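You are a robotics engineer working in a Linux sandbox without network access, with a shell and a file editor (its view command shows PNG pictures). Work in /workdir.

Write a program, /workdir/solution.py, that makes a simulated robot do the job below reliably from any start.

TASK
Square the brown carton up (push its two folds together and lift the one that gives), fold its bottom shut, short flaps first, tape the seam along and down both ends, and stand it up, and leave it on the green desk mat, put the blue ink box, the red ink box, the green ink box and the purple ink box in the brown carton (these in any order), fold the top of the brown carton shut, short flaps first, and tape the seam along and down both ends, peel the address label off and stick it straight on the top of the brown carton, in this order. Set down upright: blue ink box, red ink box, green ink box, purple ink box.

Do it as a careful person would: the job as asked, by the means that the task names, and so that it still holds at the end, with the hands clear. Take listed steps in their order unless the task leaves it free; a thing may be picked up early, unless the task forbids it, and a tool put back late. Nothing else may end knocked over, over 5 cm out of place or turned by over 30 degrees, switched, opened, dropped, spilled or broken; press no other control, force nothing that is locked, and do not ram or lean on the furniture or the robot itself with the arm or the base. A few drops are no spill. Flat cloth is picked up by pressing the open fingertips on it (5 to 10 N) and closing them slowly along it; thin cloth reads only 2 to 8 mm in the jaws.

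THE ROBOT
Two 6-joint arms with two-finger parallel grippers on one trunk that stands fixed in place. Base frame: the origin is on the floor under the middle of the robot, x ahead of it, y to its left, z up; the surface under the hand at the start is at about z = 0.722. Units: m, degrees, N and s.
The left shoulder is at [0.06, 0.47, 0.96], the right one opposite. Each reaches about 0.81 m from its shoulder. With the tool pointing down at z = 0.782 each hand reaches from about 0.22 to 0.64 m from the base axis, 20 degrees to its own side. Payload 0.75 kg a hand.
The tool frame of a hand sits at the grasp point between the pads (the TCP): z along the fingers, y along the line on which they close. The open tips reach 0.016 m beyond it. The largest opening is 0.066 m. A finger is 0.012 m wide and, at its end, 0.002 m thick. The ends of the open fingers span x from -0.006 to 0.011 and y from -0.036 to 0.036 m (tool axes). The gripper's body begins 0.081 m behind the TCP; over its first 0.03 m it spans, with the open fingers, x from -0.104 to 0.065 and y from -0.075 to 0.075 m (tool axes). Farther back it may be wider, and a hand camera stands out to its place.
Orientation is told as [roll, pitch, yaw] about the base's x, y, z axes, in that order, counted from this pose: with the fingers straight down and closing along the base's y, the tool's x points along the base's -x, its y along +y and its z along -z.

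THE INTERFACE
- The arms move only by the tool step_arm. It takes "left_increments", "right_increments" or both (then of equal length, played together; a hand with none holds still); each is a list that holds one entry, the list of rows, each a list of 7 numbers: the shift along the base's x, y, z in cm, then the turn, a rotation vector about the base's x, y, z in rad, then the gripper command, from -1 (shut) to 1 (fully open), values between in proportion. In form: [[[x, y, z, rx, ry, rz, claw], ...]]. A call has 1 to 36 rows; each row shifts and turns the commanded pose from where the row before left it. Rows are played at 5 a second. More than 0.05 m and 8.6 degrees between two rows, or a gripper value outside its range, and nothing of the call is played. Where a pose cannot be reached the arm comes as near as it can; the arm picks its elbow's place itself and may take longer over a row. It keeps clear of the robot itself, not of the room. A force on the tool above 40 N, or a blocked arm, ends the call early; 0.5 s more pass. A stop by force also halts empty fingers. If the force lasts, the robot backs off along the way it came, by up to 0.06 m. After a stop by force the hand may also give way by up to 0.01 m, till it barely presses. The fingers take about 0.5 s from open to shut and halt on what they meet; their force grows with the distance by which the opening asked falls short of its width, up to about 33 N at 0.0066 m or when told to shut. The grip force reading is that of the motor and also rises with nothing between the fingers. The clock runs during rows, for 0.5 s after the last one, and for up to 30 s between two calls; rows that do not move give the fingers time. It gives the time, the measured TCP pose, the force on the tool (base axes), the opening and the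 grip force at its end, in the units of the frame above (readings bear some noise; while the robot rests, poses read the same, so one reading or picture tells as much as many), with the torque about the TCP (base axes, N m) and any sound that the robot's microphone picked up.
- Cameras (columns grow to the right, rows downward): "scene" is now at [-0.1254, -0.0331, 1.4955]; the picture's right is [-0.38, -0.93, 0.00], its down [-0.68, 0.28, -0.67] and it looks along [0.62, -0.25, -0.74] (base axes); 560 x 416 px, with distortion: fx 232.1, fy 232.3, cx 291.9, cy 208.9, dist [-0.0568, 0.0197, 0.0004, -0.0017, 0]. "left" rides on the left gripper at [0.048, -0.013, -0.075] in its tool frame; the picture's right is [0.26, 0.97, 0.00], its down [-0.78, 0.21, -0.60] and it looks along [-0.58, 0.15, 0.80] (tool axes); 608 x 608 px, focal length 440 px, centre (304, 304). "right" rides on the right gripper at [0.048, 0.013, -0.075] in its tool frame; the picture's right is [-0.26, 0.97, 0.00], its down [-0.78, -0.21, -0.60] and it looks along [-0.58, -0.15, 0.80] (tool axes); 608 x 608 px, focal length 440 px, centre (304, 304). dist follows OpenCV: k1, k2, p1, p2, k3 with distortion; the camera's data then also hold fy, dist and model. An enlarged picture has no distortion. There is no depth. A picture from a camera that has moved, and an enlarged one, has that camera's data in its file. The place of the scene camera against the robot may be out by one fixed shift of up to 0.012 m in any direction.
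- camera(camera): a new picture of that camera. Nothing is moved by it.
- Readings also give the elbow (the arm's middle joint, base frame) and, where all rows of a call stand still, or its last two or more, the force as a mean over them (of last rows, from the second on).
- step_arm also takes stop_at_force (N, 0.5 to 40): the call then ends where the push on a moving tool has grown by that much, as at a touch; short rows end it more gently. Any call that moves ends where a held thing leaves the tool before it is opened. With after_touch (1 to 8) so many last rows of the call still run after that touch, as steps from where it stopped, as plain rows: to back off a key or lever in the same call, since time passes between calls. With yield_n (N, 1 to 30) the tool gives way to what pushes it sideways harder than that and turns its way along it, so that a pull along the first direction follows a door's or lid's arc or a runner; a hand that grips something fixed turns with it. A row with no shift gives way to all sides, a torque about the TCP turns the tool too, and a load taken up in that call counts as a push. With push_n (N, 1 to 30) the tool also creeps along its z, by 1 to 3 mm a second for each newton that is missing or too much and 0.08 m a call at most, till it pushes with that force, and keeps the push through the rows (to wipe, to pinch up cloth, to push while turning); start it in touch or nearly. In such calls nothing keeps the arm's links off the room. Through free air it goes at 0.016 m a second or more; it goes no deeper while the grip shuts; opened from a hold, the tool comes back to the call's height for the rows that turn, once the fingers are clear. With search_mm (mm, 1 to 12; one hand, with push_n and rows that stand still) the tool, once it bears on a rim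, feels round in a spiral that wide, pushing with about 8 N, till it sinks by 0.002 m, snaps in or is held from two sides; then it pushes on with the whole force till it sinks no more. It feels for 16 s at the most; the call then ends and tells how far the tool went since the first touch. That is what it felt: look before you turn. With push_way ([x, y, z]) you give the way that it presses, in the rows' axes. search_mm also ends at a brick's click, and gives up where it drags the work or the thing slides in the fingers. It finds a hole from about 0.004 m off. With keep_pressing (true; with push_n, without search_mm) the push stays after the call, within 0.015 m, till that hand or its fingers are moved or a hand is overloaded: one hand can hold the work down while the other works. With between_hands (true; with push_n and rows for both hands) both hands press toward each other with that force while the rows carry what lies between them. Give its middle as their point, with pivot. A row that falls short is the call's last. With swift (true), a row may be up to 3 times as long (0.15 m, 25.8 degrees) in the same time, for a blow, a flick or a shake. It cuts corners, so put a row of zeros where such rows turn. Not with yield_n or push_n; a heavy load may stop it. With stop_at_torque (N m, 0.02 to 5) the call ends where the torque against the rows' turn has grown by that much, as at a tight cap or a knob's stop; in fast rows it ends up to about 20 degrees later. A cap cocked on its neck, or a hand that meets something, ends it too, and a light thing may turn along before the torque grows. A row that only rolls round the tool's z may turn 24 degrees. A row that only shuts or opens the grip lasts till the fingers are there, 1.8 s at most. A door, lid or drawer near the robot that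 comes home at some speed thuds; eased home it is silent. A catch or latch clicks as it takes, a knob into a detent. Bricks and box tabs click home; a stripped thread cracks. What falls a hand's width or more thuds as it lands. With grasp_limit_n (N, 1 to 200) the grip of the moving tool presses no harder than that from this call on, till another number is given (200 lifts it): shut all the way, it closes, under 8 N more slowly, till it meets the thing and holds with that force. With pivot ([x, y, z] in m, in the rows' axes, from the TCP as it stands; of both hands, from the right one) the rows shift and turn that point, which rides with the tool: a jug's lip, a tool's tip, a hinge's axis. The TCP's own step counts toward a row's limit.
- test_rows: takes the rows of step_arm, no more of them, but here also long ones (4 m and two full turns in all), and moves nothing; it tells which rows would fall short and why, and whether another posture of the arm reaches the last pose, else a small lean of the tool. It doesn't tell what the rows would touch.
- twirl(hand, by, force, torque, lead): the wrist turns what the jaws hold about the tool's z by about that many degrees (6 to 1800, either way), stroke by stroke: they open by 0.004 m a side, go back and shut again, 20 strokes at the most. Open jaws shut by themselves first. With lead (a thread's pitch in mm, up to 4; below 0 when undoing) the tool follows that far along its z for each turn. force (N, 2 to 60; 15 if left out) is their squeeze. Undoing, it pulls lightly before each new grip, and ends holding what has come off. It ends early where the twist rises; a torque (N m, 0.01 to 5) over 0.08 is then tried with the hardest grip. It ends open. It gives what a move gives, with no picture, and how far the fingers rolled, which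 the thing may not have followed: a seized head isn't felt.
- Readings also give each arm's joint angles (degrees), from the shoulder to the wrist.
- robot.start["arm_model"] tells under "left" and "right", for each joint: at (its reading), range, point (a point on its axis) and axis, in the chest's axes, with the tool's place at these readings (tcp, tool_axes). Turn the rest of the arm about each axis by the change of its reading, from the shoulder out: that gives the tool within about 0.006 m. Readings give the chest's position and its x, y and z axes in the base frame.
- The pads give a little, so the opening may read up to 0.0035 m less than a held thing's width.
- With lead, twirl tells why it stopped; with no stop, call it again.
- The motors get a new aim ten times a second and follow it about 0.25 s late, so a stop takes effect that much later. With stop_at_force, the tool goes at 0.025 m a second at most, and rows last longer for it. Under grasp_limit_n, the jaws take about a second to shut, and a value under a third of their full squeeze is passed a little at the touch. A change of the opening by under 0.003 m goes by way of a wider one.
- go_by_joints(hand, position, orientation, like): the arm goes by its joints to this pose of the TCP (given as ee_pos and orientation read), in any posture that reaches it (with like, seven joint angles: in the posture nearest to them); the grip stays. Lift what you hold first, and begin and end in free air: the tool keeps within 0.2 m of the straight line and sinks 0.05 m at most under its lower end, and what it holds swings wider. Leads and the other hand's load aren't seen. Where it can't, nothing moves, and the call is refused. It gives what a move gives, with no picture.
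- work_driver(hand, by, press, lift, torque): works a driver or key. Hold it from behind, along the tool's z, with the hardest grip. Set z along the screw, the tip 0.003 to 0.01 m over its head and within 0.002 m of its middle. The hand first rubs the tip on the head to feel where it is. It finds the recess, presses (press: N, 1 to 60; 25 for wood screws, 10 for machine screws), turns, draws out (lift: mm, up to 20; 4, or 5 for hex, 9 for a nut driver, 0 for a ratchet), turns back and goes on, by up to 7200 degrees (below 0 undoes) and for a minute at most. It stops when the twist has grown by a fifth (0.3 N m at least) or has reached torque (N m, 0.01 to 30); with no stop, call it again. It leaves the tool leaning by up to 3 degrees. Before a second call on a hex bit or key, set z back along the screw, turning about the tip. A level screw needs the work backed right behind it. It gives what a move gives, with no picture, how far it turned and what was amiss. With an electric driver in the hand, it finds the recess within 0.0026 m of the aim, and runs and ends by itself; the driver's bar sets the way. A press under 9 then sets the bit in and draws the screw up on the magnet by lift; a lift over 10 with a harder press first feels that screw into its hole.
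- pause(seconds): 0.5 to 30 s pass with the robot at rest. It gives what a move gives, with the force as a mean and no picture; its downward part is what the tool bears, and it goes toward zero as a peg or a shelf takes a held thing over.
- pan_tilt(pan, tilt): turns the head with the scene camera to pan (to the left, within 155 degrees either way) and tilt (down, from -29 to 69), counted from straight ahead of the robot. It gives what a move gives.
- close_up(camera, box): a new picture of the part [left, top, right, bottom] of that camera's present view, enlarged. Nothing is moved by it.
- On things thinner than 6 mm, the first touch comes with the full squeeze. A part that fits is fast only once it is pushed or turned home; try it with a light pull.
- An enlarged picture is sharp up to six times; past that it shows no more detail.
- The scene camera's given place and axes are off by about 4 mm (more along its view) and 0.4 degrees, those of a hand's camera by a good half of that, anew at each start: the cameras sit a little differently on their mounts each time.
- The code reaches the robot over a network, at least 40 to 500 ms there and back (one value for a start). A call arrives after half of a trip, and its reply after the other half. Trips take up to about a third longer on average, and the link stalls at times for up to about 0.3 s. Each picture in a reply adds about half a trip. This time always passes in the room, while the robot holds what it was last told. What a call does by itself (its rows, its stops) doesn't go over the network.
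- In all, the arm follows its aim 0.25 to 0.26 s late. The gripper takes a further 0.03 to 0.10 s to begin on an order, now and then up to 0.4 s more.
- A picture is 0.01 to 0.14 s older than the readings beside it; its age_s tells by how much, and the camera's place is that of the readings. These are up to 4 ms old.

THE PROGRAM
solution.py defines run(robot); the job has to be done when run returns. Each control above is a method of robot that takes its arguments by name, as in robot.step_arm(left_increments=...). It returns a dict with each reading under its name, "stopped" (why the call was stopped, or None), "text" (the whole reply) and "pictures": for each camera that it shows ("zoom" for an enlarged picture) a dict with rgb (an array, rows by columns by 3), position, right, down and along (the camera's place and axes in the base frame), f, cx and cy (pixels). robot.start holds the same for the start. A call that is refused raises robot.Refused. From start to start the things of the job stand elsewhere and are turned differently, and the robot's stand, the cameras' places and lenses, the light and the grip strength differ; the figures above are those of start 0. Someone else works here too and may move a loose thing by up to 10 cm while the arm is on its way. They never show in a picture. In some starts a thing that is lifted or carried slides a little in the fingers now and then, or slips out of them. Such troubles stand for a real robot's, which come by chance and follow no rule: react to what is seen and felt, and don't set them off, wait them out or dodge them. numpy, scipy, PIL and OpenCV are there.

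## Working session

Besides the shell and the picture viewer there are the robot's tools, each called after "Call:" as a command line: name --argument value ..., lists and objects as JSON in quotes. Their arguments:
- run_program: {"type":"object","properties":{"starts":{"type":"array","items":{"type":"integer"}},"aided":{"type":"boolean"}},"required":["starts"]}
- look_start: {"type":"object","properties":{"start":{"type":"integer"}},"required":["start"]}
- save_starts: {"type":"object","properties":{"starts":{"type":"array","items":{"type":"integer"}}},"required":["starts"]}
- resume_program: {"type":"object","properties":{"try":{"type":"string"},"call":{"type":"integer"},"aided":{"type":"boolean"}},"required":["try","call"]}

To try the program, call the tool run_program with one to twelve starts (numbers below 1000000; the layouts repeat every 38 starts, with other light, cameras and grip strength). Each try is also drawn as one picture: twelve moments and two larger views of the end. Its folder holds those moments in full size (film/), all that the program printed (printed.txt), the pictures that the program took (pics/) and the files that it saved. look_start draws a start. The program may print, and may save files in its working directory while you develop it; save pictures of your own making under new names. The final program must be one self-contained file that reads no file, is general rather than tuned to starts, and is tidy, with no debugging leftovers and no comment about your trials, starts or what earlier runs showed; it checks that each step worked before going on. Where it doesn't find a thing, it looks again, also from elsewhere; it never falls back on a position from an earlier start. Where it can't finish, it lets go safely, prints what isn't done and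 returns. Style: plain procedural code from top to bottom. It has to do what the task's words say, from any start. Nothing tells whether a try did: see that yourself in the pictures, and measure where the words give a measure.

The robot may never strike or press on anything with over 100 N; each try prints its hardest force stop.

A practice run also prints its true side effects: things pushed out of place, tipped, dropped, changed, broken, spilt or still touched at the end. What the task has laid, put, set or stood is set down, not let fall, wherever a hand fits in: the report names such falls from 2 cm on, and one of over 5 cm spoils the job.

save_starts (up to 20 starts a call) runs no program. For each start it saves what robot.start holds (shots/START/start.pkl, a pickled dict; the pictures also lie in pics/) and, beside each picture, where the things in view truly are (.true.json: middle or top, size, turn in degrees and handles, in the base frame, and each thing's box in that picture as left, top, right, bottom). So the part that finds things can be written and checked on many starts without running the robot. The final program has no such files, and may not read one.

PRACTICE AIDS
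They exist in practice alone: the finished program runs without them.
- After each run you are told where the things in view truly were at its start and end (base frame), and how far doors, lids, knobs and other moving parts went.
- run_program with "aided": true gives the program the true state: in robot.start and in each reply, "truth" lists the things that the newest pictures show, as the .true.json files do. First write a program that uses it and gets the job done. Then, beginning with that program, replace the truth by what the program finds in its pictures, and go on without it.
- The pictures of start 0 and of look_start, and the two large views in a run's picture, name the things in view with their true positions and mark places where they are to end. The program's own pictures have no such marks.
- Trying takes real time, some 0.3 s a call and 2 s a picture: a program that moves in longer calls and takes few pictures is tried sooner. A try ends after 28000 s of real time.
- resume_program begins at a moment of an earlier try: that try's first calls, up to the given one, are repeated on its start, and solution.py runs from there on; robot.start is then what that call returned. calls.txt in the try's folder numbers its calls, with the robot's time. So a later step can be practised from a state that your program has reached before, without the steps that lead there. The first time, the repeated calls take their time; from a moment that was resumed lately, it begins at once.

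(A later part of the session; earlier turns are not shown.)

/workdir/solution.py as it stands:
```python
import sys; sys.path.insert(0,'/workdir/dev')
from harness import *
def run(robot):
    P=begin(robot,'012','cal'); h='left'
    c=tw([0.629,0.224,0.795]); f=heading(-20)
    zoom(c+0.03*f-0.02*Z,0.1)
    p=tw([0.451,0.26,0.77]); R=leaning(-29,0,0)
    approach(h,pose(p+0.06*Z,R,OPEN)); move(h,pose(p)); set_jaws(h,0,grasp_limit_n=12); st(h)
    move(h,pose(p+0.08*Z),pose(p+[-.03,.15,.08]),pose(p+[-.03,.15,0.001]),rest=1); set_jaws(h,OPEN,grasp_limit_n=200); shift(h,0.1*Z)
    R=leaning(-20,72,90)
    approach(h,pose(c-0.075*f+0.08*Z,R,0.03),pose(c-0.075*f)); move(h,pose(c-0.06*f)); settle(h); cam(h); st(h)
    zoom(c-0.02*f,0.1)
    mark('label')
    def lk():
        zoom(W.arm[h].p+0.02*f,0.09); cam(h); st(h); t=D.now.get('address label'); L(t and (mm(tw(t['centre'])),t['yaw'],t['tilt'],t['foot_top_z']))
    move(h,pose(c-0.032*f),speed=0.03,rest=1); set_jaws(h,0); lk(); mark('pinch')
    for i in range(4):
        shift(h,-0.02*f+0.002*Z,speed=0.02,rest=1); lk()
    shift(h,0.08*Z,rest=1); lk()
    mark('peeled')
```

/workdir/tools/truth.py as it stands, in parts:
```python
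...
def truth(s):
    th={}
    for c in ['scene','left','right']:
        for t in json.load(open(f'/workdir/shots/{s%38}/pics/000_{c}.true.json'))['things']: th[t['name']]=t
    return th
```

```bash
cd /workdir && cat src/30_see.py dev/harness.py tools/build.py tools/dry.py tools/v.sh
```

```text
# ---------------------------------------------------------------- pictures

OTHER, WHITE, GREEN, BROWN = range(4)
SCENE_ERROR_SPREAD = np.array([0.008, 0.008, 0.008, 0.007, 0.007, 0.007])


def as_view(picture):
    axes = np.column_stack([picture["right"], picture["down"], picture["along"]])
    return Record(rgb=np.asarray(picture["rgb"]), p=np.array(picture["position"], float), R=axes,
                  f=np.array([picture["f"], picture.get("fy", picture["f"])]),
                  centre=np.array([picture["cx"], picture["cy"]]), dist=picture.get("dist"))


def moved(view, p, R):
    return Record(**{**vars(view), "p": p, "R": R})


def true_scene_view(view, error):
    return moved(view, view.p + error[:3], from_rotvec(error[3:]) @ view.R)


def true_hand_view(view, hand, q, error):
    (p0, R0), (p, R) = chain(hand, q)[:2], chain(hand, q, error)[:2]
    return moved(view, p + R @ (R0.T @ (view.p - p0) + error[13:16]),
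                 R @ from_rotvec(error[16:]) @ R0.T @ view.R)


def project(view, points):
    local = (np.asarray(points) - view.p) @ view.R
    xy = local[..., :2] / np.maximum(local[..., 2:], 0.005)
    if view.dist is not None:
        r2 = (xy ** 2).sum(-1, keepdims=True)
        xy = xy * (1 + view.dist[0] * r2 + view.dist[1] * r2 ** 2)
    return view.centre + view.f * xy


def on_plane(view, pixels, point, normal=Z):
    """Where the rays through these pixels meet a plane."""
    xy = (np.asarray(pixels, float) - view.centre) / view.f
    rays = np.concatenate([xy, np.ones_like(xy[..., :1])], -1) @ view.R.T
    return view.p + rays * (((point - view.p) @ normal) / (rays @ normal))[..., None]


def sample(image, pixels, smooth=True):
    """The image's values at a two-dimensional array of pixel places; zero outside it."""
    places = np.clip(pixels - 0.5, -99, 9999).astype(np.float32)
    return cv2.remap(image, places, None, cv2.INTER_LINEAR if smooth else cv2.INTER_NEAREST)


def add_colours(view, white=None):
    """Add brightness, redness, blueness (all against the desk's white) and a class per pixel."""
    rgb = cv2.GaussianBlur(view.rgb.astype(np.float32), (0, 0), 0.8) + 2
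    if white is None:
        pixels = rgb[::4, ::4].reshape(-1, 3)
        darkest = pixels.min(1)
        white = np.median(pixels[darkest >= np.percentile(darkest, 88)], 0)
    rgb = rgb / white
    view.white, view.light = white, rgb.mean(2)
    view.red, view.blue = np.log(rgb[..., 0] / rgb[..., 1]), np.log(rgb[..., 2] / rgb[..., 1])
    view.kind = np.full(view.light.shape, OTHER, np.uint8)
    view.kind[(abs(view.red) < 0.13) & (abs(view.blue) < 0.15) & (view.light > 0.5)] = WHITE
    view.kind[(view.red < -0.25) & (view.blue > view.red + 0.1) & (view.blue < 0) & (view.light > 0.1)] = GREEN
    view.kind[(view.red > 0.13) & (view.red < 0.65) & (view.blue < -0.2) & (view.light > 0.1)] = BROWN
    return view


def scene_picture(points):
    """An enlarged picture from the head that just holds these points."""
    pixels = project(W.head, points)
    size = np.array(W.head.rgb.shape[1::-1])
    span = size * min(1.0, max((np.ptp(pixels, axis=0) / size).max(), 1 / 6))
    corner = np.clip((pixels.min(0) + pixels.max(0) - span) / 2, 0, size - span)
    box = [int(v) for v in (*corner, *(corner + span))]
    return as_view(W.robot.close_up(camera="scene", box=box)["pictures"]["zoom"])


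def around(centre, radius):
    return centre + radius * np.vstack([W.head.R.T[:2], -W.head.R.T[:2]])


def look(centre, radius):
    """A picture from the head of what lies within radius of centre."""
    view = true_scene_view(scene_picture(around(centre, radius)), W.scene_error)
    return add_colours(view, W.white.get("scene"))


def hand_look(hand):
    view = as_view(W.robot.camera(camera=hand)["pictures"][hand])
    return add_colours(true_hand_view(view, hand, read_joints(hand), W.arm[hand].error), W.white.get(hand))


def from_above(view, image, centre, half, cell=0.002, smooth=False):
    """The image laid out on the level plane through centre (rows along x), and each cell's place."""
    ticks = np.arange(-half, half, cell)
    places = centre + ticks[:, None, None] * X + ticks[None, :, None] * Y
    return sample(image, project(view, places), smooth), places


def best_rectangle(score, places, size, yaws):
    """Middle, yaw and mean score of the rectangle that covers most of a score laid out from above."""
    cell = dist(places[0, 0], places[1, 0])
    middle = (np.array(score.shape) - 1) / 2
    best = (-np.inf,)
    for yaw in yaws:
        spin = cv2.getRotationMatrix2D(tuple(middle), -float(yaw), 1)
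        turned = cv2.warpAffine(score.astype(np.float32), spin, score.shape)
        means = cv2.blur(turned, (round(size[1] / cell), round(size[0] / cell)), borderType=cv2.BORDER_CONSTANT)
        if means.max() > best[0]:
            offset = (np.array(np.unravel_index(means.argmax(), means.shape)) - middle) * cell
            best = (means.max(), places.mean((0, 1)) + turn(Z, yaw) @ np.append(offset, 0), float(yaw))
    return best[1], best[2], float(best[0])


def outline(corners, spacing=0.006, closed=True):
    """Points along a polygon, and its direction at each."""
    points, ways = [], []
    for a, b in zip(corners if closed else corners[:-1], np.roll(corners, -1, 0)):
        count = max(1, int(dist(a, b) / spacing))
        points += [a + (b - a) * (i + 0.5) / count for i in range(count)]
        ways += [unit(b - a)] * count
    return np.array(points), np.array(ways)


def rectangle(size):
    return np.array([[1, 1, 0], [-1, 1, 0], [-1, -1, 0], [1, -1, 0]]) * np.append(size[:2], 0) / 2


def find_edges(view, points, ways, inside, outside, reach):
    """Near each point of an outline (anticlockwise), the pixel where inside changes to outside."""
    pixels = project(view, points)
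    along = project(view, points + 0.001 * ways) - pixels
    normals = along[:, ::-1] * [-1, 1] / (np.linalg.norm(along, axis=1, keepdims=True) + 1e-9)
    offsets = np.arange(-reach - 4, reach + 4.1, 0.5)
    lines = pixels[:, None] + offsets[:, None] * normals[:, None]
    colour = sample(view.rgb.astype(np.float32), lines)
    change = ndimage.gaussian_filter1d(np.linalg.norm(colour[:, 10:-6] - colour[:, 6:-10], axis=2), 1.5, axis=1)
    change *= sample(inside.astype(np.uint8), lines, False)[:, :-16]
    change *= sample(outside.astype(np.uint8), lines, False)[:, 16:]
    found = (change.max(1) > 8) & ((points - view.p) @ view.R[:, 2] > 0.03)
    return pixels + offsets[8 + change.argmax(1), None] * normals, normals, found


def edge_misfit(view, points, edges):
    pixels, normals, found = edges
    return ((project(view, points[found]) - pixels[found]) * normals[found]).sum(1)


# ---------------------------------------------------------------- calibration on the mat

def mat_outline(place):
    points, ways = outline(rectangle(MAT_SIZE), 0.008)
    R = turn(Z, place[2])
    return points @ R.T + [place[0], place[1], MAT_Z], ways @ R.T


def spot_mat(view):
    kinds, places = from_above(view, view.kind, np.array([0.45, -0.15, MAT_Z]), 0.5, 0.004)
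    score = 1.0 * (kinds == GREEN) + 0.15 * (kinds == BROWN) - 1.0 * (kinds == WHITE)
    centre, yaw, share = best_rectangle(score, places, MAT_SIZE, range(-20, 21, 2))
    return (centre, yaw) if share > 0.2 else None


def find_mat():
    """Turn the head to the mat; it stays so from here on."""
    for pan, tilt in ((-12, 50), (-35, 50), (15, 50)):
        note(W.robot.pan_tilt(pan=pan, tilt=tilt))
        note(W.robot.pause(seconds=0.5))
        W.head = add_colours(as_view(W.robot.camera(camera="scene")["pictures"]["scene"]))
        found = spot_mat(W.head)
        if found:
            W.mat, W.mat_yaw = found
            return
    raise Stuck("the green desk mat is not in sight")


def viewing_postures(hand, count):
    """Postures, as unlike as can be, in which the hand's camera sees the mat."""
    sight = np.array([-0.58, 0.15 if hand == "left" else -0.15, 0.8])
    options = []
    for yaw in range(0, 360, 30):
        for lean in (10, 30, 50):
            for roll in range(0, 360, 40):
                R = leaning(yaw, lean, roll)
                p = W.mat - 0.42 * R @ sight - R @ [0.048, 0, -0.091]
                for q in postures(hand, p, R)[:1]:
                    if (R @ sight)[2] < -0.6 and p[0] > 0.26 and joint_room(q) > 8 and q[4] > 20 and abs(q[3]) < 110:
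                        options.append(q)
    options = [q for q in options if clearance(hand, q, OPEN) > 0.06]
    marks = np.array([[*(q[:3] / 30), q[3] / 40, q[4] / 35, cos(q[5]), sin(q[5])] for q in options])
    chosen = [int(marks[:, 1].argmax())]
    while len(chosen) < count:
        chosen.append(int(np.linalg.norm(marks[:, None] - marks[chosen], axis=2).min(1).argmax()))
    return sorted((options[i] for i in chosen), key=lambda q: q[5])


def fit_errors(shots):
    """Fit the mat's place and the errors of the head and both arms to pictures of the mat."""
    count = len(ARM_ERROR_SPREAD)
    spread = np.r_[0.1, 0.1, 5.0, SCENE_ERROR_SPREAD, ARM_ERROR_SPREAD, ARM_ERROR_SPREAD]
    first = np.r_[W.mat[:2], W.mat_yaw, np.zeros(len(spread) - 3)]
    part = {"scene": slice(3, 9), "left": slice(9, 9 + count), "right": slice(9 + count, None)}
    rim, ways = outline(rectangle(MAT_SIZE), 0.008)

    def laid_out(x):
        values = first + x * spread
        views = [true_scene_view(view, values[part[camera]]) if camera == "scene"
                 else true_hand_view(view, camera, q, values[part[camera]]) for camera, q, view in shots]
        return views, rim @ turn(Z, values[2]).T + [values[0], values[1], MAT_Z]

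    def misfits(x):
        views, points = laid_out(x)
        return [edge_misfit(view, points, found) for view, found in zip(views, edges)]

    x = np.zeros(len(spread))
    for reach in (60, 30, 12, 5, 3):
        views, points = laid_out(x)
        edges = [find_edges(view, points, ways @ turn(Z, W.mat_yaw).T, view.kind == GREEN, view.kind == WHITE, reach)
                 for view in views]
        misfit = np.concatenate(misfits(x))
        slopes = np.column_stack([(np.concatenate(misfits(x + 0.001 * e)) - misfit) / 0.001 for e in np.eye(len(x))])
        step = np.zeros(len(x))
        for scale in np.geomspace(reach, reach / 5, 8):
            weighted = slopes.T / (1 + ((misfit + slopes @ step) / scale) ** 2) ** 2 / (1.2 * reach) ** 2
            step = -np.linalg.solve(weighted @ slopes + np.eye(len(x)), weighted @ misfit + x)
        x += step
    values = first + x * spread
    W.mat, W.mat_yaw, W.scene_error = np.append(values[:2], MAT_Z), values[2], values[part["scene"]]
    for hand, arm in W.arm.items():
        arm.error = values[part[hand]]
        arm.p, arm.R = chain(hand, arm.q, arm.error)[:2]
    return [int((np.abs(misfit) < 1.5).sum()) for misfit in misfits(x)]


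def calibrate():
    """Learn where the fingertips and the cameras truly are, by looking at the mat with all three."""
    shots = [("scene", None, add_colours(scene_picture(W.mat + rectangle(MAT_SIZE + 0.08))))]
    for count in (8, 11):
        for hand in HANDS:
            for q in viewing_postures(hand, count):
                travel(hand, q)
                note(W.robot.pause(seconds=0.5))
                view = as_view(W.robot.camera(camera=hand)["pictures"][hand])
                shots.append((hand, read_joints(hand), add_colours(view)))
            park(hand)
        hits = fit_errors(shots)
        good = [camera for (camera, _, _), n in zip(shots, hits) if n > 30]
        if "scene" in good and min(good.count(hand) for hand in HANDS) >= 6:
            for camera in set(good):
                W.white[camera] = np.median([view.white for name, _, view in shots if name == camera], 0)
            return
    raise Stuck("the cameras do not agree on where the mat is")


def wake_up(robot):
    """Take the arms out of the way, find the mat and calibrate on it."""
    W.robot, W.reading, W.white, W.heard = robot, robot.start, {}, []
    W.arm = {hand: Record(error=NO_ERROR, way=np.zeros(6), gap=OPEN, load=None, push=np.zeros(3)) for hand in HANDS}
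    for hand in HANDS:
        adopt_measured(hand)
    play({hand: joint_steps(hand, [arm.q, lifted(hand, arm.q, 0.08), PARKED[hand] + [0, 4, 4, 0, 0, 0]], OPEN, 0.18)
          for hand, arm in W.arm.items()})
    for hand in HANDS:
        go_by_joints(hand, PARKED[hand])
    find_mat()
    W.blocks = {"desk": [block([0.5, 0, TABLE_Z - 0.5], np.eye(3), [2, 3, 1])],
                "deck": [block([-0.33, 0, 0.335], np.eye(3), [1, 1.3, 1])],
                "sheet": [block(W.mat + [0.42, 0, 0.14], np.eye(3), [0.4, 0.5, 0.3])],
                "unknown": [block(W.mat + 0.04 * Z, np.eye(3), [0.6, 1.0, 0.08])]}
    calibrate()
    del W.blocks["unknown"]
import sys,pickle,glob,time,os
os.environ.setdefault('OPENBLAS_NUM_THREADS','1')
for _f in sorted(glob.glob('/workdir/src/*.py')): exec(compile(open(_f).read(),_f,'exec'))
if 'run' in globals(): run_all=run
from PIL import Image
np.set_printoptions(precision=3,suppress=True,linewidth=200)
D=Record(n=0,k=0,truth={},log=sys.stdout,hist=[])
def L(*a,**k): print(*a,file=D.log,flush=True,**k)
def I(v): return ' '.join(str(int(round(x))) for x in np.ravel(v))
def mm(v): return I(np.array(v)*1000)
class Proxy:
    def __init__(s,r): s._r=r; s.start=r.start; s.Refused=r.Refused
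    def __getattr__(s,name):
        def f(**kw):
            D.n+=1; r=getattr(s._r,name)(**kw)
            if 'truth' in r: D.now={t['name']:t for t in r['truth']}; D.truth={**D.truth,**D.now}
            if 'left_ee_pos' in r:
                ex=[l for l in r['text'].split('\n') if not l.startswith(('clock','left_','right_','chest','head','left joints','right joints','stops so'))]
                if ex: L('  !!',D.n,name,' / '.join(ex)[:220])
            return r
        return f
def state(): return {k:v for k,v in vars(W).items() if k!='robot'}
def mark(name):
    pickle.dump((D.n,state()),open(f'mark_{name}.pkl','wb')); L('== mark',name,'call',D.n,'t',W.reading['clock'])
def load(run,name):
    if isinstance(name,int):
        ms=glob.glob(f'/workdir/runs/{run}*/mark_*.pkl')
        if ms: vars(W).update(pickle.load(open(ms[0],'rb'))[1])
        D.n,st=name,pickle.load(open(glob.glob(f'/workdir/runs/{run}*/s*_{name}_*.pkl')[0],'rb'))[2]
    else: D.n,st=pickle.load(open(glob.glob(f'/workdir/runs/{run}*/mark_{name}.pkl')[0],'rb'))
    vars(W).update(st)
    D.run,D.n0=run,D.n; W.heard=[]
    for a in W.arm.values():
        vars(a).setdefault('push',np.zeros(3))
        if a.load: vars(a.load).setdefault('contact',np.array([-.167,-.0315,.088]))
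def begin(robot,run=None,name=None):
    D.log=open('log.txt','w'); P=Proxy(robot)
    if run: load(run,name)
    for f in sorted(glob.glob(f'/workdir/runs/{run}*/s*.pkl')):
        if int(f.split('/')[-1].split('_')[1])<=D.n: D.truth.update(pickle.load(open(f,'rb'))[1])
    D.now={t['name']:t for t in robot.start.get('truth',[])}; D.truth.update(D.now)
    W.robot=P; return P
def keep(view,tag=''):
    D.k+=1; nm=f"s{D.k:02d}_{D.n}_{tag}"; Image.fromarray(view.rgb).save(nm+'.png')
    pickle.dump((Record(**{k:v for k,v in vars(view).items() if k in('rgb','p','R','f','centre','dist')}),D.truth,{**state(),'head':Record(**{k:v for k,v in vars(W.head).items() if k in('rgb','p','R','f','centre','dist')})}),open(nm+'.pkl','wb')); return view
def zoom(c,r=0.2,tag=''): return keep(look(np.array(c),r),tag)
def cam(h): return keep(hand_look(h),h)
def st(*hands,tag=''):
    for h in hands or HANDS:
        p,R=where(h); a=W.arm[h]
        L(D.n,tag,h[0],'p',mm(p),'e',mm(p-a.p),'|',I(np.degrees(to_rotvec(R@a.R.T))),'F',I(force(h)),'g',round(jaw_gap(h)*1000,1),*(('P',I(a.push)) if a.push.any() else ()))
def tw(p):
    "truth point -> my frame"
    m=np.array(D.truth['green desk mat']['top']) if 'green desk mat' in D.truth else np.array([round((W.mat[0]-.02)/.05)*.05+.02,round((W.mat[1]-.01)/.05)*.05+.01,MAT_Z])
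    return W.mat+turn(Z,W.mat_yaw)@(np.array(p)-m)
def tcarton():
    T=D.now; c=T.get('brown carton')
    L('   C',c and (mm(tw(c['centre'])),int(c['yaw']),c['tilt']),' '.join(''.join(w[0] for w in k.split()[2:])+str(round(t['now'],1 if 'wall' in k else None)) for k,t in sorted(T.items()) if 'now' in t and abs(t['now'])>0.5))
def wall(): 
    T=D.now
    for k in ('left','right'):
        if f'brown carton {k} wall' in T: return T[f'brown carton {k} wall']['now']
    return 180-T['brown carton back wall']['now'] if 'brown carton back wall' in T else -1
def touch_z(h,top,bottom,step=0.001):
    "lower in small steps; return model z of contact"
    p=W.arm[h].p.copy(); p[2]=top; move(h,pose(p),speed=0.05,rest=1); f0=force(h)[2]
    while p[2]>bottom:
        p=p-step*Z; move(h,pose(p),rest=1)
        if force(h)[2]>f0+4: break
    st(h,tag='touch'); return where(h)[0][2]
def tipof(R,way): # offset of the centre when the finger on the other side is at 0
    y=R[:,1]*np.sign(R[:,1]@way); return 0.033*y
def flat():
    c=D.truth['brown carton']; a=c['yaw']; u=heading(a)
    O=tw(c['centre']); O[2]=0.722
    return a,u,heading(a+90),O-0.1*u,O+0.1*u,O+0.24*u
ROLLER_=np.array([0.139,-0.0505,0])
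def tgun():
    g=D.now.get('red tape gun')
    if not g: return L('no gun')
    p,R=where('right'); c=(tw(g['centre'])-p)@R; hd=(tw(g['handles'][0])-p)@R
    d=c-hd; beta=np.degrees(np.arctan2(d[2],-d[0])); tw_=np.degrees(np.arcsin(d[1]/np.linalg.norm(d)))-10.8
    L('   G centre',mm(c),'beta',round(beta),'twist',round(tw_),[ (k,{a:b for a,b in t.items() if a not in('name','box')}) for k,t in D.truth.items() if 'tape' in k and 'gun' not in k])
    return c,beta
def gtool(roller,tilt,t):
    c,beta=W.g; Rtg=np.array([(-cos(beta),0,sin(beta)),(0,1,0),(-sin(beta),0,-cos(beta))]).T
    Rg=turn(np.cross(Z,t),tilt)@np.column_stack([-Z,-t,np.cross(Z,t)])
    R=Rg@Rtg.T
    return pose(roller-Rg@ROLLER_-R@c,R)
def tbox(T=None,show=True):
    "true carton pose: columns u, e2 (to front wall), h (bottom->top)"
    T=T or D.now; th=90
    for k,f in (('left',lambda a:a),('right',lambda a:a),('back',lambda a:180-a)):
        if f'brown carton {k} wall' in T: th=f(T[f'brown carton {k} wall']['now'])
    d=cos(th)*X-sin(th)*Y; n=sin(th)*X+cos(th)*Y
    mid={'front':-.07*d+.002*Y,'back':.07*d-.002*Y,'right':.1*X+.002*n,'left':-.1*X-.002*n}
    a,b,fl=[],[],{}
    for k,m in mid.items():
        t=T.get('brown carton' if k=='front' else f'brown carton {k} wall')
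        if t: a.append(m); b.append(tw(t['centre']))
        for e,s in (('bottom',-1),('top',1)):
            t=T.get(f'brown carton {k} {e} flap')
            if t: a.append(m+s*(.0555 if k in('front','back') else .0518)*Z); b.append(tw(t['pivot'])); fl[k[0]+e[0]]=t['now']
    if len(a)<3: L('   box unseen',fl); return None
    a,b=np.array(a),np.array(b); R=Rotation.align_vectors(b-b.mean(0),a-a.mean(0))[0].as_matrix(); c=b.mean(0)-R@a.mean(0)
    if show: L('   B',mm(c),'yaw',round(yaw_of(R[:,0]),1),'up',np.round(np.degrees(np.arcsin(R[2]))).astype(int),'skew',round(th,1),' '.join(k+str(round(v)) for k,v in sorted(fl.items(),key=lambda kv:kv[0][::-1]) if abs(v)>0.5),*[(k,{a:b for a,b in t.items() if a not in('name','box')}) for k,t in T.items() if 'tape' in k and 'gun' not in k])
    return Record(c=c,R=R,skew=th,flaps=fl)
def clamp_R(way,out,lean):
    "fingers press along way; wrist offset toward out"
    z=sin(lean)*way-cos(lean)*out
    return frame(z,x=-out)
def troller(E,t):
    "true roller place (along, across, up) from edge E, and tilt"
    g=D.now.get('red tape gun')
    if not g: return L('   no gun')
    p,R=where('right'); c=(tw(g['centre'])-p)@R; d=c-(tw(g['handles'][0])-p)@R
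    beta=np.degrees(np.arctan2(d[2],-d[0])); tw_=np.degrees(np.arcsin(d[1]/np.linalg.norm(d)))-10.8
    Rg=R@np.array([(-cos(beta),0,sin(beta)),(0,1,0),(-sin(beta),0,-cos(beta))]).T@turn(Z,tw_)
    r=p+R@c+Rg@ROLLER_-E; w=np.cross(Z,t)
    L('   roller',mm([r@t,r@w,r[2]]),'tilt',round(np.degrees(np.arctan2(-Rg[:,0]@t,-Rg[2,0]))),'axis',I(np.degrees([Rg[:,2]@t,Rg[2,2]])),'G',mm(c),'beta',round(beta),'twist',round(tw_))
import glob
def source(): return '\n\n'.join(open(f).read() for f in sorted(glob.glob('/workdir/src/*.py')))
if __name__=='__main__': open('/workdir/solution.py','w').write(source())
"dry run of solution.py with a fake robot (ideal arms, last picture and truth of the mark's run)"
import sys,os,glob,pickle,runpy
sys.path.insert(0,'/workdir/dev'); os.makedirs('/tmp/dry',exist_ok=True); os.chdir('/tmp/dry')
import harness as H, numpy as np
from scipy.spatial.transform import Rotation
class Fake:
    Refused=Exception
    @property
    def start(s): return {'truth':list(s.last()[1].values())}
    def last(s):
        fs=[f for f in glob.glob(f'/workdir/runs/{H.D.run}*/s*.pkl') if int(f.split('/')[-1].split('_')[1])<=H.D.n0] or ['/workdir/runs/025_start18/s01_59_.pkl']
        return pickle.load(open(sorted(fs)[-1],'rb'))
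    def __getattr__(s,name):
        def f(**kw):
            r=dict(H.W.reading); r['stopped']=None; r['text']=''; r.pop('truth',None); r.pop('heard',None)
            for h in H.HANDS:
                q=H.W.arm[h].q
                if name=='go_by_joints' and kw['hand']==h: q=np.delete(kw['like'],2)*H.JOINT_SIGN[h]
                r[h+'_joint angles']=np.insert(q*H.JOINT_SIGN[h],2,0); r[h+'_finger_gap']=H.W.arm[h].gap
                c=H.clearance(h,q)
                if c<0 and name=='step_arm': print('  call',H.D.n,h,'clearance',round(c*1000))
            if name in('camera','close_up'):
                v=s.last()[0]; pic=dict(rgb=v.rgb,position=v.p,right=v.R[:,0],down=v.R[:,1],along=v.R[:,2],f=v.f[0],cx=v.centre[0],cy=v.centre[1])
                return {'pictures':{k:pic for k in('zoom','scene','left','right')}}
            return r
        return f
runpy.run_path('/workdir/solution.py')['run'](Fake()); print('dry ok, calls',H.D.n)
D=$(sh /workdir/tools/last.sh); date +%T; echo $D; tail -c 1500 $D/printed.txt; cat $D/log.txt; python3 /workdir/tools/mont.py ${1:-3} ${2:-480} $D/s*${3:-}.png
```

```bash
cd /workdir && for r in 018 019 023 032 033 034; do echo "#### $r"; cat runs/${r}_start18/solution.py | tail -n +3; done
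```

```text
#### 018
def run(robot):
    P=begin(robot,'012','cal')
    zoom(W.mat,0.25); a,u,v,A,B,C=flat()
    approach('right',pose(np.array([0.50,-0.345,0.80]),leaning(0,0,0),0.0))
    move('right',pose(np.array([0.50,-0.345,0.745])),pose(np.array([0.47,-0.47,0.745])),pose(np.array([0.47,-0.46,0.82])),speed=0.08)
    RL=leaning(a,42,-90); RR=leaning(a+180,42,90)
    approach('right',pose(C+0.015*u+0.04*Z,RR,0.0))
    approach('left',pose(A-0.015*u+0.04*Z,RL,0.0))
    zs={}
    for h in HANDS:
        p=W.arm[h].p.copy(); p[2]=0.725; W.arm[h].push=-5*Z; move(h,pose(p),speed=0.03,rest=2); st(h); zs[h]=where(h)[0][2]
        W.arm[h].push=0*Z; p[2]=zs[h]; move(h,pose(p),rest=1)
    W.x=zs; zoom(B,0.3); mark('sq')
    for hc in (0.0075,0.009,0.0105,0.006,0.012):
        a,u,v,A,B,C=flat()
        pl=A-0.002*u; pl[2]=zs['left']; pr=C+0.002*u; pr[2]=zs['right']+hc
        move_both({'left':[pose(pl-0.008*u)],'right':[pose(pr+0.008*u)]},speed=0.03,rest=1)
        for F,up in ((0,0),(5,0),(12,0.005),(18,0.012)):
            d=unit(pr+up*Z-pl)
            W.arm['left'].push=F*d-2*Z; W.arm['right'].push=-F*d*1.15
            ok=move_both({'left':[pose(pl)],'right':[pose(pr+up*Z)]},speed=0.03,rest=3)
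        st(); zoom(B,0.22); tcarton()
        if wall()>3.5: mark('open'); cam('left');cam('right'); return
        for h in HANDS: W.arm[h].push=0*Z
        move_both({'left':[pose(pl),pose(pl-0.012*u)],'right':[pose(pr),pose(pr+0.012*u)]},speed=0.03,rest=1)
    cam('left');cam('right')
#### 019
def run(robot):
    P=begin(robot,'018','open')
    a,u,v,A,B,C=flat()
    pl=where('left')[0]; pl[2]=W.x['left']; pr=where('right')[0]
    off=pr-(B+0.14*(cos(6.8)*u+sin(6.8)*Z)); L(off)
    for th,F in ((12,12),(20,8),(35,5),(55,4),(75,4),(90,4)):
        p=B+0.14*(cos(th)*u+sin(th)*Z)+off; d=unit(p-pl)
        W.arm['left'].push=F*u*(d@u)-1*Z; W.arm['right'].push=-F*d
        ok=move_both({'left':[pose(pl)],'right':[pose(p)]},speed=0.04,rest=1)
        st(); zoom(B+0.05*Z,0.25); tcarton()
    mark('square')
    note(P.pause(seconds=5))
    for th in (75,60,45,30,15):
        p=B+0.14*(cos(th)*u+sin(th)*Z)+off; d=unit(p-pl)
        W.arm['left'].push=0*Z; W.arm['right'].push=0*Z
        ok=move_both({'left':[pose(pl)],'right':[pose(p+0.002*d)]},speed=0.04,rest=1)
        st('right'); zoom(B+0.05*Z,0.25); tcarton()
#### 023
def run(robot):
    P=begin(robot,'019','square')
    a,u,v,A,B,C=flat(); th=wall()
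    def look_(): zoom(B+0.05*Z,0.28); tcarton()
    off=where('right')[0]-(B+0.14*(cos(th)*u+sin(th)*Z)); L(off)
    off[2]-=0.002
    def arc(th): return B+0.14*(cos(th)*u+sin(th)*Z)+off
    W.arm['right'].push=-6*Z-1.5*u; move('right',pose(arc(90)),rest=2); st()
    W.arm['left'].push=0*Z
    move('left',pose(A-0.03*u+0.01*Z),pose(A-0.12*u+0.12*Z)); park('left')
    look_(); mark('held')
    th=90
    for top in (105,120,135,150,165):
        for t in np.linspace(th,top,3)[1:]:
            W.arm['right'].push=-5*(cos(t)*u+sin(t)*Z)*sin(t)**4+1.5*(-sin(t)*u+cos(t)*Z)
            move('right',pose(arc(t)),speed=0.05)
        note(P.pause(seconds=1))
        st('right'); look_(); th=top
        if wall()<top-12: break
    for t in np.linspace(th,90,6):
        W.arm['right'].push=-5*(cos(t)*u+sin(t)*Z)*sin(t)**4
        move('right',pose(arc(t)),speed=0.05)
    look_()
    W.arm['right'].push=0*Z; move('right',*[pose(arc(t)+0.001*Z) for t in np.linspace(90,50,6)],speed=0.03); shift('right',0.03*u)
    look_();note(P.pause(seconds=10));look_()
    mark('set')
#### 032
def run(robot):
    P=begin(robot,'023','set')
    b=tbox(D.truth); u=heading(yaw_of(b.R[:,0])); c=b.c
    def look_(): zoom([0.44,-0.09,0.84],0.22); st(); return tbox()
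    S={'left':-1,'right':1}
    def at(h,c,u,ang,off=0):
        v=np.cross(Z,u); out=cos(ang)*Z+sin(ang)*v
        return pose(c+S[h]*(0.105+off)*u,clamp_R(-S[h]*u,out,58),OPEN)
    c1=np.array([0.42,-0.07,0.885]); u1=-Y
    path={h:[at(h,c+0.06*Z,u,-45,0.06),at(h,c,u,-45,0.03),at(h,c,u,-45),at(h,c+0.09*Z,u,-45)]+[at(h,c1,u1,a) for a in (-45,-22,0,22,45)]+[at(h,c1-0.036*Z,u1,45),at(h,c1-0.036*Z,u1,45,0.04)] for h in HANDS}
    for h in HANDS: approach(h,*path[h])
    move_both({h:path[h][1:2] for h in HANDS}); settle(*HANDS)
    move_both({h:path[h][2:3] for h in HANDS},speed=0.04)
    for h in HANDS: W.arm[h].push=-S[h]*6*u
    move_both({h:path[h][2:3] for h in HANDS},rest=3); look_()
    move_both({h:path[h][3:5] for h in HANDS},speed=0.06); look_()
    move_both({h:path[h][5:7] for h in HANDS},speed=0.06); look_()
    move_both({h:path[h][7:9] for h in HANDS},speed=0.06); look_()
    move_both({h:path[h][9:10] for h in HANDS},speed=0.03); look_()
    for h in HANDS: W.arm[h].push=0*u
    move_both({h:path[h][10:] for h in HANDS},speed=0.03); look_()
    mark('stand')
#### 033
def run(robot):
    P=begin(robot,'032','stand')
    b=tbox(); u=heading(yaw_of(b.R[:,0])); c=b.c; a=yaw_of(u)
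    def look_(): zoom([0.42,-0.08,0.88],0.2); return tbox()
    S={'left':-1,'right':1}
    def at(h,phi,off=0.0,r=0.042):
        n=S[h]*u; d=cos(phi)*Z-sin(phi)*n; m=cos(phi)*n+sin(phi)*Z
        return pose(c+0.1*n+0.052*Z+r*d+(0.0055+off)*m,leaning(yaw_of(-n),np.interp(phi,[0,90,135],[50,35,20]),S[h]*90),0)
    for h in HANDS: approach(h,at(h,0,0.03),*[at(h,p) for p in range(0,136,15)])
    move_both({h:[at(h,0,0.008)] for h in HANDS}); settle(*HANDS)
    def sweep(*ps,rest=1): move_both({h:[at(h,p) for p in ps] for h in HANDS},speed=0.04,rest=rest)
    sweep(0,15,30,45); look_(); st()
    sweep(30,15,0,-10); look_()
    sweep(0,15,30,45,60,75,90); look_(); st()
    sweep(75,60,45,30,15,0); look_()
    sweep(15,30,45,60,75,90); note(P.pause(seconds=10))
    sweep(75,60,45,30,15,0); look_()
    sweep(15,30,45,60,75,90,105,120,135); look_(); st()
    sweep(120,105,90,75,60,45,30); look_()
    note(P.pause(seconds=20)); look_()
    mark('short')
#### 034
def run(robot):
    P=begin(robot,'033',154)
    b=tbox(D.truth); u=heading(-90.7); c=np.array([.401,-.073,.848]); a=yaw_of(u)
    def look_(): zoom([0.42,-0.08,0.88],0.2); return tbox()
    S={'left':-1,'right':1}
    def at(h,phi,off=0.0,r=0.042):
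        n=S[h]*u; d=cos(phi)*Z-sin(phi)*n; m=cos(phi)*n+sin(phi)*Z
        return pose(c+0.1*n+0.052*Z+r*d+(0.0055+off)*m,leaning(yaw_of(-n),np.interp(phi,[0,90,135,165],[50,35,20,12]),S[h]*90),0)
    def sweep(*ps,rest=1): move_both({h:[at(h,p) for p in ps] for h in HANDS},speed=0.04,rest=rest)
    note(P.pause(seconds=30))
    sweep(120,105,90,75,60,45,30); look_()
    sweep(45,60,75,90,105,120,135); note(P.pause(seconds=30)); note(P.pause(seconds=30)); look_()
    sweep(120,105,90,75,60,45,30); look_()
    for i in range(4): sweep(45,60,75,90,105,120,135,120,105,90,75,60,45,30)
    look_()
    sweep(45,60,75,90,105,120,135,150,165); look_(); st()
    sweep(150,135,120,105,90,75,60,45,30); look_()
    mark('short')
```

```bash
cd /workdir && for r in 036 037 040 043 045; do echo "#### $r"; cat runs/${r}_start18/solution.py | tail -n +3; done; cat runs/036_start18/log.txt | head -60
```

```text
#### 036
def run(robot):
    P=begin(robot,'034',170)
    u=heading(-90.6); c=np.array([.403,-.073,.848]); v=np.cross(Z,u)
    def look_(): zoom([0.42,-0.08,0.88],0.2); return tbox()
    S={'left':-1,'right':1}
    def at(h,phi,off=0.0,r=0.042):
        n=S[h]*u; d=cos(phi)*Z-sin(phi)*n; m=cos(phi)*n+sin(phi)*Z
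        return pose(c+0.1*n+0.052*Z+r*d+(0.0055+off)*m,leaning(yaw_of(-n),np.interp(phi,[0,90,135,165],[50,35,20,12]),S[h]*90),0)
    def sweep(*ps,rest=0): move_both({h:[at(h,p) for p in ps] for h in HANDS},speed=0.04,rest=rest)
    for h in HANDS: lean_in(h,6)
    sweep(165); note(P.pause(seconds=15)); look_(); st()
    for h in HANDS: W.arm[h].push=0*Z
    sweep(150,135,120,105,90,75,60)
    move_both({h:[pose(W.arm[h].p+0.03*S[h]*u+0.08*Z)] for h in HANDS}); b=look_()
    u=heading(yaw_of(b.R[:,0])); c=b.c; v=np.cross(Z,u)
    def at(h,phi,off=0.0,r=0.058):
        n=S[h]*v; d=cos(phi)*Z-sin(phi)*n; m=cos(phi)*n+sin(phi)*Z
        R=leaning(yaw_of(-S[h]*u)+15,45,0)
        return pose(c+0.07*n+0.0565*Z+r*d+(0.0055+off)*m-0.007*R[:,0],R,0)
    move_both({h:[at(h,0,0.012,0.1)] for h in HANDS}); move_both({h:[at(h,0,0.012)] for h in HANDS}); settle(*HANDS)
    for phi in (0,8,16,24,32,40,50,60,70,80,90,90):
        sweep(phi); 
        if phi in (16,32,50,70,90): look_(); st()
        for h in HANDS: lean_in(h,14)
    note(P.pause(seconds=15))
    for h in HANDS: W.arm[h].push=0*Z
    sweep(75,60,45,30); move_both({h:[pose(W.arm[h].p+0.03*S[h]*u+0.05*Z)] for h in HANDS}); b=look_()
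    mark('long')
    h='right'; G=tw([0.446, -0.547, 0.749]); Rg=turn(Z,7)
    grip=np.array([-0.046,-0.018,-0.019]); Rt=leaning(0,0,0)
    p=G+Rg@grip; R=Rg@Rt
    approach(h,pose(p+0.08*Z,R,0.055)); move(h,pose(p),speed=0.06,rest=1); set_jaws(h,0.0,rest=5); st(h)
    W.arm[h].load=Record(mass=0.4,centre=(np.array([0.03,0,0])-grip)@Rt,balls=np.array([[*((np.array(c)-grip)@Rt),r] for c,r in (([0.038,0.01,0],0.06),(ROLLER_,0.035),([-0.14,-0.018,0],0.02))]))
    shift(h,0.2*Z,speed=0.05,rest=3); st(h); zoom(p+0.2*Z,0.25); tgun()
    c=b.c
    move('left',pose(c-0.06*u+0.12*Z,leaning(yaw_of(u),55,0),OPEN)); settle('left')
    move('left',pose(c-0.06*u+0.058*Z),speed=0.03,rest=2); look_(); st('left')
    mark('hold')
#### 037
def run(robot):
    P=begin(robot,'036','hold'); h='right'
    b=tbox(D.truth); u=heading(yaw_of(b.R[:,0])); c=b.c; v=np.cross(Z,u); t=-u
    W.g=(np.array([-.050,.0185,.006]), 29.3)
    W.blocks['carton']=[block(c,np.eye(3),[.16,.22,.14])]
    E=c+0.1037*u+0.06*Z
    def look_(): 
        zoom(E+0.05*Z+0.03*t,0.16); st(h); g=tgun(); return tbox()
    def at(s,z,tilt): return gtool(E+s*t+z*Z,tilt,t)
    approach(h,at(-0.05,-0.05,-5),at(0.1,0.012,0),speed=0.12); settle(h); look_(); cam(h)
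    mark('near')
    W.arm['left'].push=-4*Z; move('left',pose())
    move(h,at(-0.012,-0.05,-5),speed=0.03); W.arm[h].push=3*t; move(h,at(-0.002,-0.05,-5),speed=0.03,rest=5); look_(); cam(h)
    move(h,at(-0.002,-0.02,-5),speed=0.03); look_()
    move(h,at(-0.002,-0.002,-5),speed=0.03); W.arm[h].push=1*t-4*Z
    move(h,at(0.003,0.008,0),at(0.02,0.009,0),speed=0.03); look_(); cam('left')
    move(h,at(0.08,0.009,0),speed=0.03); look_(); cam('left'); cam(h)
    mark('mid')
#### 040
def run(robot):
    P=begin(robot,'037','near'); h='right'
    b=tbox(D.truth); u=heading(yaw_of(b.R[:,0])); c=b.c; v=np.cross(Z,u); t=-u
    W.g=(np.array([-.051,.019,.012]), 33)
    E=c+0.1037*u+0.06*Z; W.x=E,t
    def look_(): 
        zoom(c+0.09*Z+0.05*u,0.15); st(h); troller(E,t)
    def at(s,z,tilt): return gtool(E+s*t+z*Z,tilt,t)
    W.arm['left'].push=-6*Z; move('left',pose())
    move(h,at(-0.03,-0.04,-5),at(-0.012,-0.04,-5),speed=0.03)
    for f in (2,3,4,5,6,7,8,9,10):
        W.arm[h].push=f*t; move(h,pose(),rest=2)
        if W.heard: L([k for k in W.reading if not k.startswith(('left','right'))]); break
        if jaw_gap(h)>0.023: break
    look_()
    for z in (-0.03,-0.02,-0.01): move(h,at(-0.012,z,-5),speed=0.03); st(h)
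    look_(); mark('wall')
    W.arm[h].push=0*t
    move(h,at(-0.012,0.014,-5),at(0.008,0.012,-5),speed=0.03); look_(); cam(h); W.heard=[]
    for f in (2,3,4,5,6,7,8,9,10):
        W.arm[h].push=-f*Z; move(h,at(0.012,0.009,0),rest=2)
        if W.heard: break
    look_()
    for s in (0.03,0.05,0.07,0.09): move(h,at(s,0.009,5),speed=0.03); st(h)
    look_(); tbox()
    mark('mid')
    W.arm[h].push=0*t
    move(h,at(0.09,0.04,5),speed=0.03); look_()
    move(h,at(0.09,0.10,5),speed=0.03); look_(); cam('left'); cam(h)
    mark('up')
#### 043
def run(robot):
    P=begin(robot,'042',239); h='right'
    E,t=W.x
    def look_(): 
        zoom(E,0.12); st(h); troller(E,t)
    def at(s,z,tilt): return gtool(E+s*t+z*Z,tilt,t)
    def inspect():
        p=at(-0.09,0.03,-5); p.p=p.p+0.03*X; move(h,at(0,0.1,-5),p,rest=2); cam(h)
    move(h,at(0.01,0.018,0),at(0.012,0.012,0),speed=0.03); look_()
    W.arm[h].push=-7*Z; move(h,pose(),rest=3); look_()
    W.arm[h].push=0*t; inspect()
    move(h,at(-0.03,-0.08,-30),at(-0.012,-0.08,-30),speed=0.05)
    W.arm[h].push=7*t; move(h,pose(),rest=2); look_()
    for z in np.arange(-0.075,-0.005,0.005): move(h,at(-0.012,z,-30),speed=0.03); L(round(z*1000),jaw_gap(h),end='; ')
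    look_()
    W.arm[h].push=0*t; move(h,at(-0.03,0,-30),at(-0.03,0.05,-10)); inspect(); tbox()
#### 045
def run(robot):
    P=begin(robot,'012','cal'); h='left'
    c=tw([0.629,0.224,0.795]); f=heading(-20)
    zoom(c+0.03*f-0.02*Z,0.1)
    p=tw([0.451,0.26,0.77]); R=leaning(-29,0,0)
    approach(h,pose(p+0.06*Z,R,OPEN)); move(h,pose(p)); set_jaws(h,0,grasp_limit_n=12); st(h)
    move(h,pose(p+0.08*Z),pose(p+[-.03,.15,.08]),pose(p+[-.03,.15,0.001]),rest=1); set_jaws(h,OPEN,grasp_limit_n=200); shift(h,0.1*Z)
    R=leaning(-20,72,90)
    approach(h,pose(c-0.075*f+0.08*Z,R,0.03),pose(c-0.075*f)); move(h,pose(c-0.06*f)); settle(h); cam(h); st(h)
    zoom(c-0.02*f,0.1)
    mark('label')
    def lk():
        zoom(W.arm[h].p+0.02*f,0.09); cam(h); st(h); t=D.now.get('address label'); L(t and (mm(tw(t['centre'])),t['yaw'],t['tilt'],t['foot_top_z']))
    move(h,pose(c-0.032*f),speed=0.03,rest=1); set_jaws(h,0); lk(); mark('pinch')
    for i in range(4):
        shift(h,-0.02*f+0.002*Z,speed=0.02,rest=1); lk()
    shift(h,0.08*Z,rest=1); lk()
    mark('peeled')
   B 402 -73 848 yaw -90.5 up [  0   0 -90] skew 89.3 fb-2 lb144 rb144
173  l p 398 1 868 e -6 -10 8 | -1 0 -1 F -1 -6 9 g 0.0 P -1 4 -5
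173  r p 394 -145 865 e -8 12 4 | 0 0 0 F -2 6 7 g 0.0 P 1 -4 -4
   B 404 -73 848 yaw -90.5 up [  0   0 -90] skew 89.3 fb-2 lb87 rb88
   B 407 -74 848 yaw -91.4 up [  0   0 -90] skew 90.3 bb12 fb10 lb87 rb87 ft1
186  l p 340 -80 969 e -6 -3 2 | 0 0 -1 F -8 9 1 g 0.0 P 6 -10 -8
186  r p 468 -71 971 e 6 -3 4 | 0 -1 0 F 14 6 3 g 0.0 P -1 1 -6
   B 409 -75 848 yaw -91.7 up [  0   0 -90] skew 91.0 bb33 fb18 lb87 rb87
189  l p 351 -82 967 e -10 -5 5 | 0 0 -1 F -10 8 4 g 0.0 P 7 -9 -8
189  r p 449 -71 963 e 2 -3 1 | -1 -1 0 F 13 3 5 g 0.0 P -6 1 -12
   B 410 -75 848 yaw -91.6 up [  0   0 -90] skew 91.4 bb55 fb35 lb88 rb87 bt5
192  l p 367 -84 959 e -9 -6 8 | 0 0 -1 F -8 4 5 g 0.0 P 8 -8 -8
192  r p 427 -63 951 e -5 6 0 | -1 -1 2 F 9 3 2 g 0.0 P -6 2 -11
   B 410 -77 848 yaw -91.6 up [  0   0 -90] skew 89.8 bb70 fb64 lb88 rb88
195  l p 385 -80 940 e -3 -2 5 | 0 0 0 F -6 4 5 g 0.0 P 7 -7 -10
195  r p 417 -66 936 e -3 2 2 | 0 -1 2 F 12 7 1 g 0.0 P -6 -3 -9
   B 411 -77 848 yaw -91.4 up [  0   0 -90] skew 89.1 bb90 fb88 lb90 rb90
198  l p 393 -78 917 e 0 -1 2 | 0 0 0 F 0 -4 6 g 0.0 P 6 -5 -11
198  r p 413 -66 913 e -2 2 -3 | -1 0 1 F 3 1 11 g 0.0 P -4 -1 -13
   B 411 -77 848 yaw -91.3 up [  0   0 -90] skew 89.0 bb90 fb90 lb90 rb90
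200  l p 393 -78 916 e -1 0 1 | 0 0 0 F -1 -4 5 g 0.0 P 6 -5 -12
200  r p 413 -66 913 e -2 2 -2 | -1 0 1 F 1 1 9 g 0.0 P -5 -4 -10
   B 412 -76 848 yaw -91.4 up [  0   0 -90] skew 88.4 bb53 fb53 lb88 rb88
== mark long call 204 t 504.8
207  r p 398 -569 732 e -3 2 2 | -1 0 0 F -4 1 2 g 21.8
208  r p 398 -569 931 e -3 2 1 | 0 0 0 F 3 0 -9 g 21.8
   G centre -48 16 14 beta 31 twist 0 []
   B 412 -76 848 yaw -91.4 up [  0   0 -90] skew 88.4 bb88 fb88 lb90 rb90
216  l p 415 -18 917 e 2 -2 11 | -1 0 1 F 2 0 12 g 65.9
== mark hold call 216 t 528.8
```

View /workdir/start0/pics/000_scene.png

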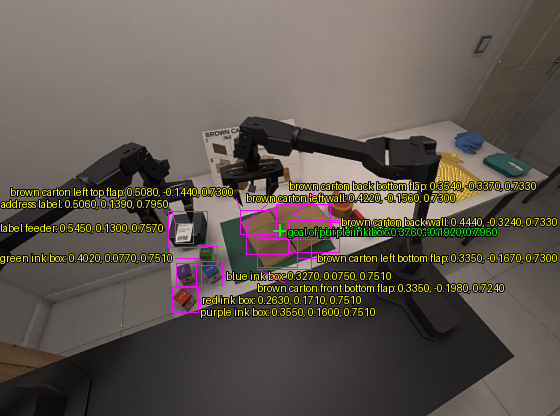

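```bash
cd /workdir && cat tools/truth.py tools/plot.py; python3 - <<'E'
import sys; sys.path.insert(0,'tools')
from truth import truth
T=truth(0)
for k,t in T.items(): print(k,{a:b for a,b in t.items() if a not in ('name','box')})
E
```

```text
import json,numpy as np
def truth(s):
    th={}
    for c in ['scene','left','right']:
        for t in json.load(open(f'/workdir/shots/{s%38}/pics/000_{c}.true.json'))['things']: th[t['name']]=t
    return th
import sys; sys.path.insert(0,'/workdir/tools')
from truth import *
import cv2
k=260; W,H=230,160
im=np.full((H*6,W*7,3),255,np.uint8)
for s in range(38):
    T=truth(s); ox,oy=W*(s%7),H*(s//7)
    def P(p): return (int(ox+(0.36-p[1])*k),int(oy+(0.78-p[0])*k))
    def rect(c,sz,yaw,col,th=1):
        a=np.radians(yaw); u=np.array([np.cos(a),np.sin(a)]); w=np.array([-u[1],u[0]]); c=np.array(c[:2])
        cv2.polylines(im,[np.array([P(c+i*u*sz[0]/2+j*w*sz[1]/2) for i,j in((1,1),(1,-1),(-1,-1),(-1,1))])],True,col,th,cv2.LINE_AA)
    m=T['green desk mat']; rect(m['top'],m['size'],m['yaw'],(0,140,0))
    i=T['brown carton inside']; a=np.radians(i['yaw']); u=np.array([np.cos(a),np.sin(a)]); w=np.array([-u[1],u[0]])
    rect(np.array(i['top'][:2])+0.05*w+0.07*u,(0.34,0.25),i['yaw'],(30,100,160))
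    for n,c in (('blue',(255,0,0)),('red',(0,0,255)),('green',(0,200,0)),('purple',(160,0,160))):
        t=T[n+' ink box']; rect(t['centre'],t['size'],t['yaw'],c)
    if 'address label' in T:
        t=T['address label']; a=np.radians(t['yaw']); rect(t['centre'],t['size'],t['yaw'],(120,120,120)); rect(np.array(t['centre'][:2])+0.04*np.array([-np.sin(a),np.cos(a)]),(0.12,0.118),t['yaw'],(0,0,0))
    cv2.drawMarker(im,P((0.4,0)),(0,0,0),cv2.MARKER_CROSS,6); cv2.putText(im,str(s),(ox+W-25,oy+14),0,0.45,(0,0,0)); cv2.rectangle(im,(ox,oy),(ox+W,oy+H),(200,200,200))
cv2.imwrite('/workdir/pics/m1.png',im)
brown carton {'centre': [0.426, -0.186, 0.724], 'size': [0.2, 0.111, 0.004], 'yaw': -82.0, 'tilt': 0, 'foot_top_z': [0.722, 0.725]}
green desk mat {'top': [0.42, -0.19, 0.722], 'size': [0.4, 0.3], 'yaw': -90.0}
blue ink box {'centre': [0.327, 0.075, 0.751], 'size': [0.042, 0.042, 0.062], 'yaw': -72.0, 'tilt': 0, 'foot_top_z': [0.72, 0.782]}
brown carton inside {'top': [0.376, -0.192, 0.795], 'size': [0.188, 0.128], 'yaw': -82.0}
red ink box {'centre': [0.263, 0.171, 0.751], 'size': [0.042, 0.042, 0.062], 'yaw': 127.0, 'tilt': 0, 'foot_top_z': [0.72, 0.782]}
green ink box {'centre': [0.402, 0.077, 0.751], 'size': [0.042, 0.042, 0.062], 'yaw': -108.0, 'tilt': 0, 'foot_top_z': [0.72, 0.782]}
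purple ink box {'centre': [0.355, 0.16, 0.751], 'size': [0.042, 0.042, 0.062], 'yaw': -178.0, 'tilt': 0, 'foot_top_z': [0.72, 0.782]}
address label {'centre': [0.506, 0.139, 0.795], 'size': [0.055, 0.085, 0.0], 'yaw': -103.0, 'tilt': 0, 'foot_top_z': [0.794, 0.796]}
brown carton left bottom flap {'centre': [0.335, -0.167, 0.73], 'handles': [[0.311, -0.193, 0.731]], 'moves': 'turns', 'axis': [0.13, -0.99, 0.03], 'pivot': [0.37, -0.163, 0.73], 'now': 0.0, 'shut_open': [90.0, 0.0]}
brown carton left wall {'centre': [0.422, -0.156, 0.73], 'moves': 'turns', 'axis': [-0.99, -0.13, 0.0], 'pivot': [0.431, -0.225, 0.731], 'now': 2.0, 'shut_open': [90.0, 0.0]}
brown carton front bottom flap {'centre': [0.335, -0.198, 0.724], 'handles': [[0.304, -0.169, 0.724]], 'moves': 'turns', 'axis': [-0.13, 0.99, 0.0], 'pivot': [0.37, -0.193, 0.724], 'now': 0.0, 'shut_open': [90.0, 0.0]}
label feeder {'centre': [0.545, 0.13, 0.757], 'size': [0.12, 0.118, 0.075], 'yaw': -103.0, 'tilt': 0, 'foot_top_z': [0.72, 0.795]}
brown carton left top flap {'centre': [0.508, -0.144, 0.73], 'handles': [[0.535, -0.141, 0.73]], 'moves': 'turns', 'axis': [-0.13, 0.99, -0.03], 'pivot': [0.473, -0.149, 0.73], 'now': 0.0, 'shut_open': [90.0, 0.0]}
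brown carton front top flap {'centre': [0.516, -0.174, 0.724], 'handles': [[0.543, -0.17, 0.724]], 'moves': 'turns', 'axis': [0.13, -0.99, 0.0], 'pivot': [0.481, -0.178, 0.724], 'now': 0.0, 'shut_open': [90.0, 0.0]}
brown carton back bottom flap {'centre': [0.354, -0.337, 0.733], 'handles': [[0.331, -0.372, 0.733]], 'moves': 'turns', 'axis': [0.13, -0.99, 0.0], 'pivot': [0.389, -0.332, 0.733], 'now': 0.0, 'shut_open': [90.0, 0.0]}
brown carton back wall {'centre': [0.444, -0.324, 0.733], 'moves': 'turns', 'axis': [-0.99, -0.13, 0.0], 'pivot': [0.457, -0.424, 0.731], 'now': 178.0, 'shut_open': [90.0, 0.0]}
```

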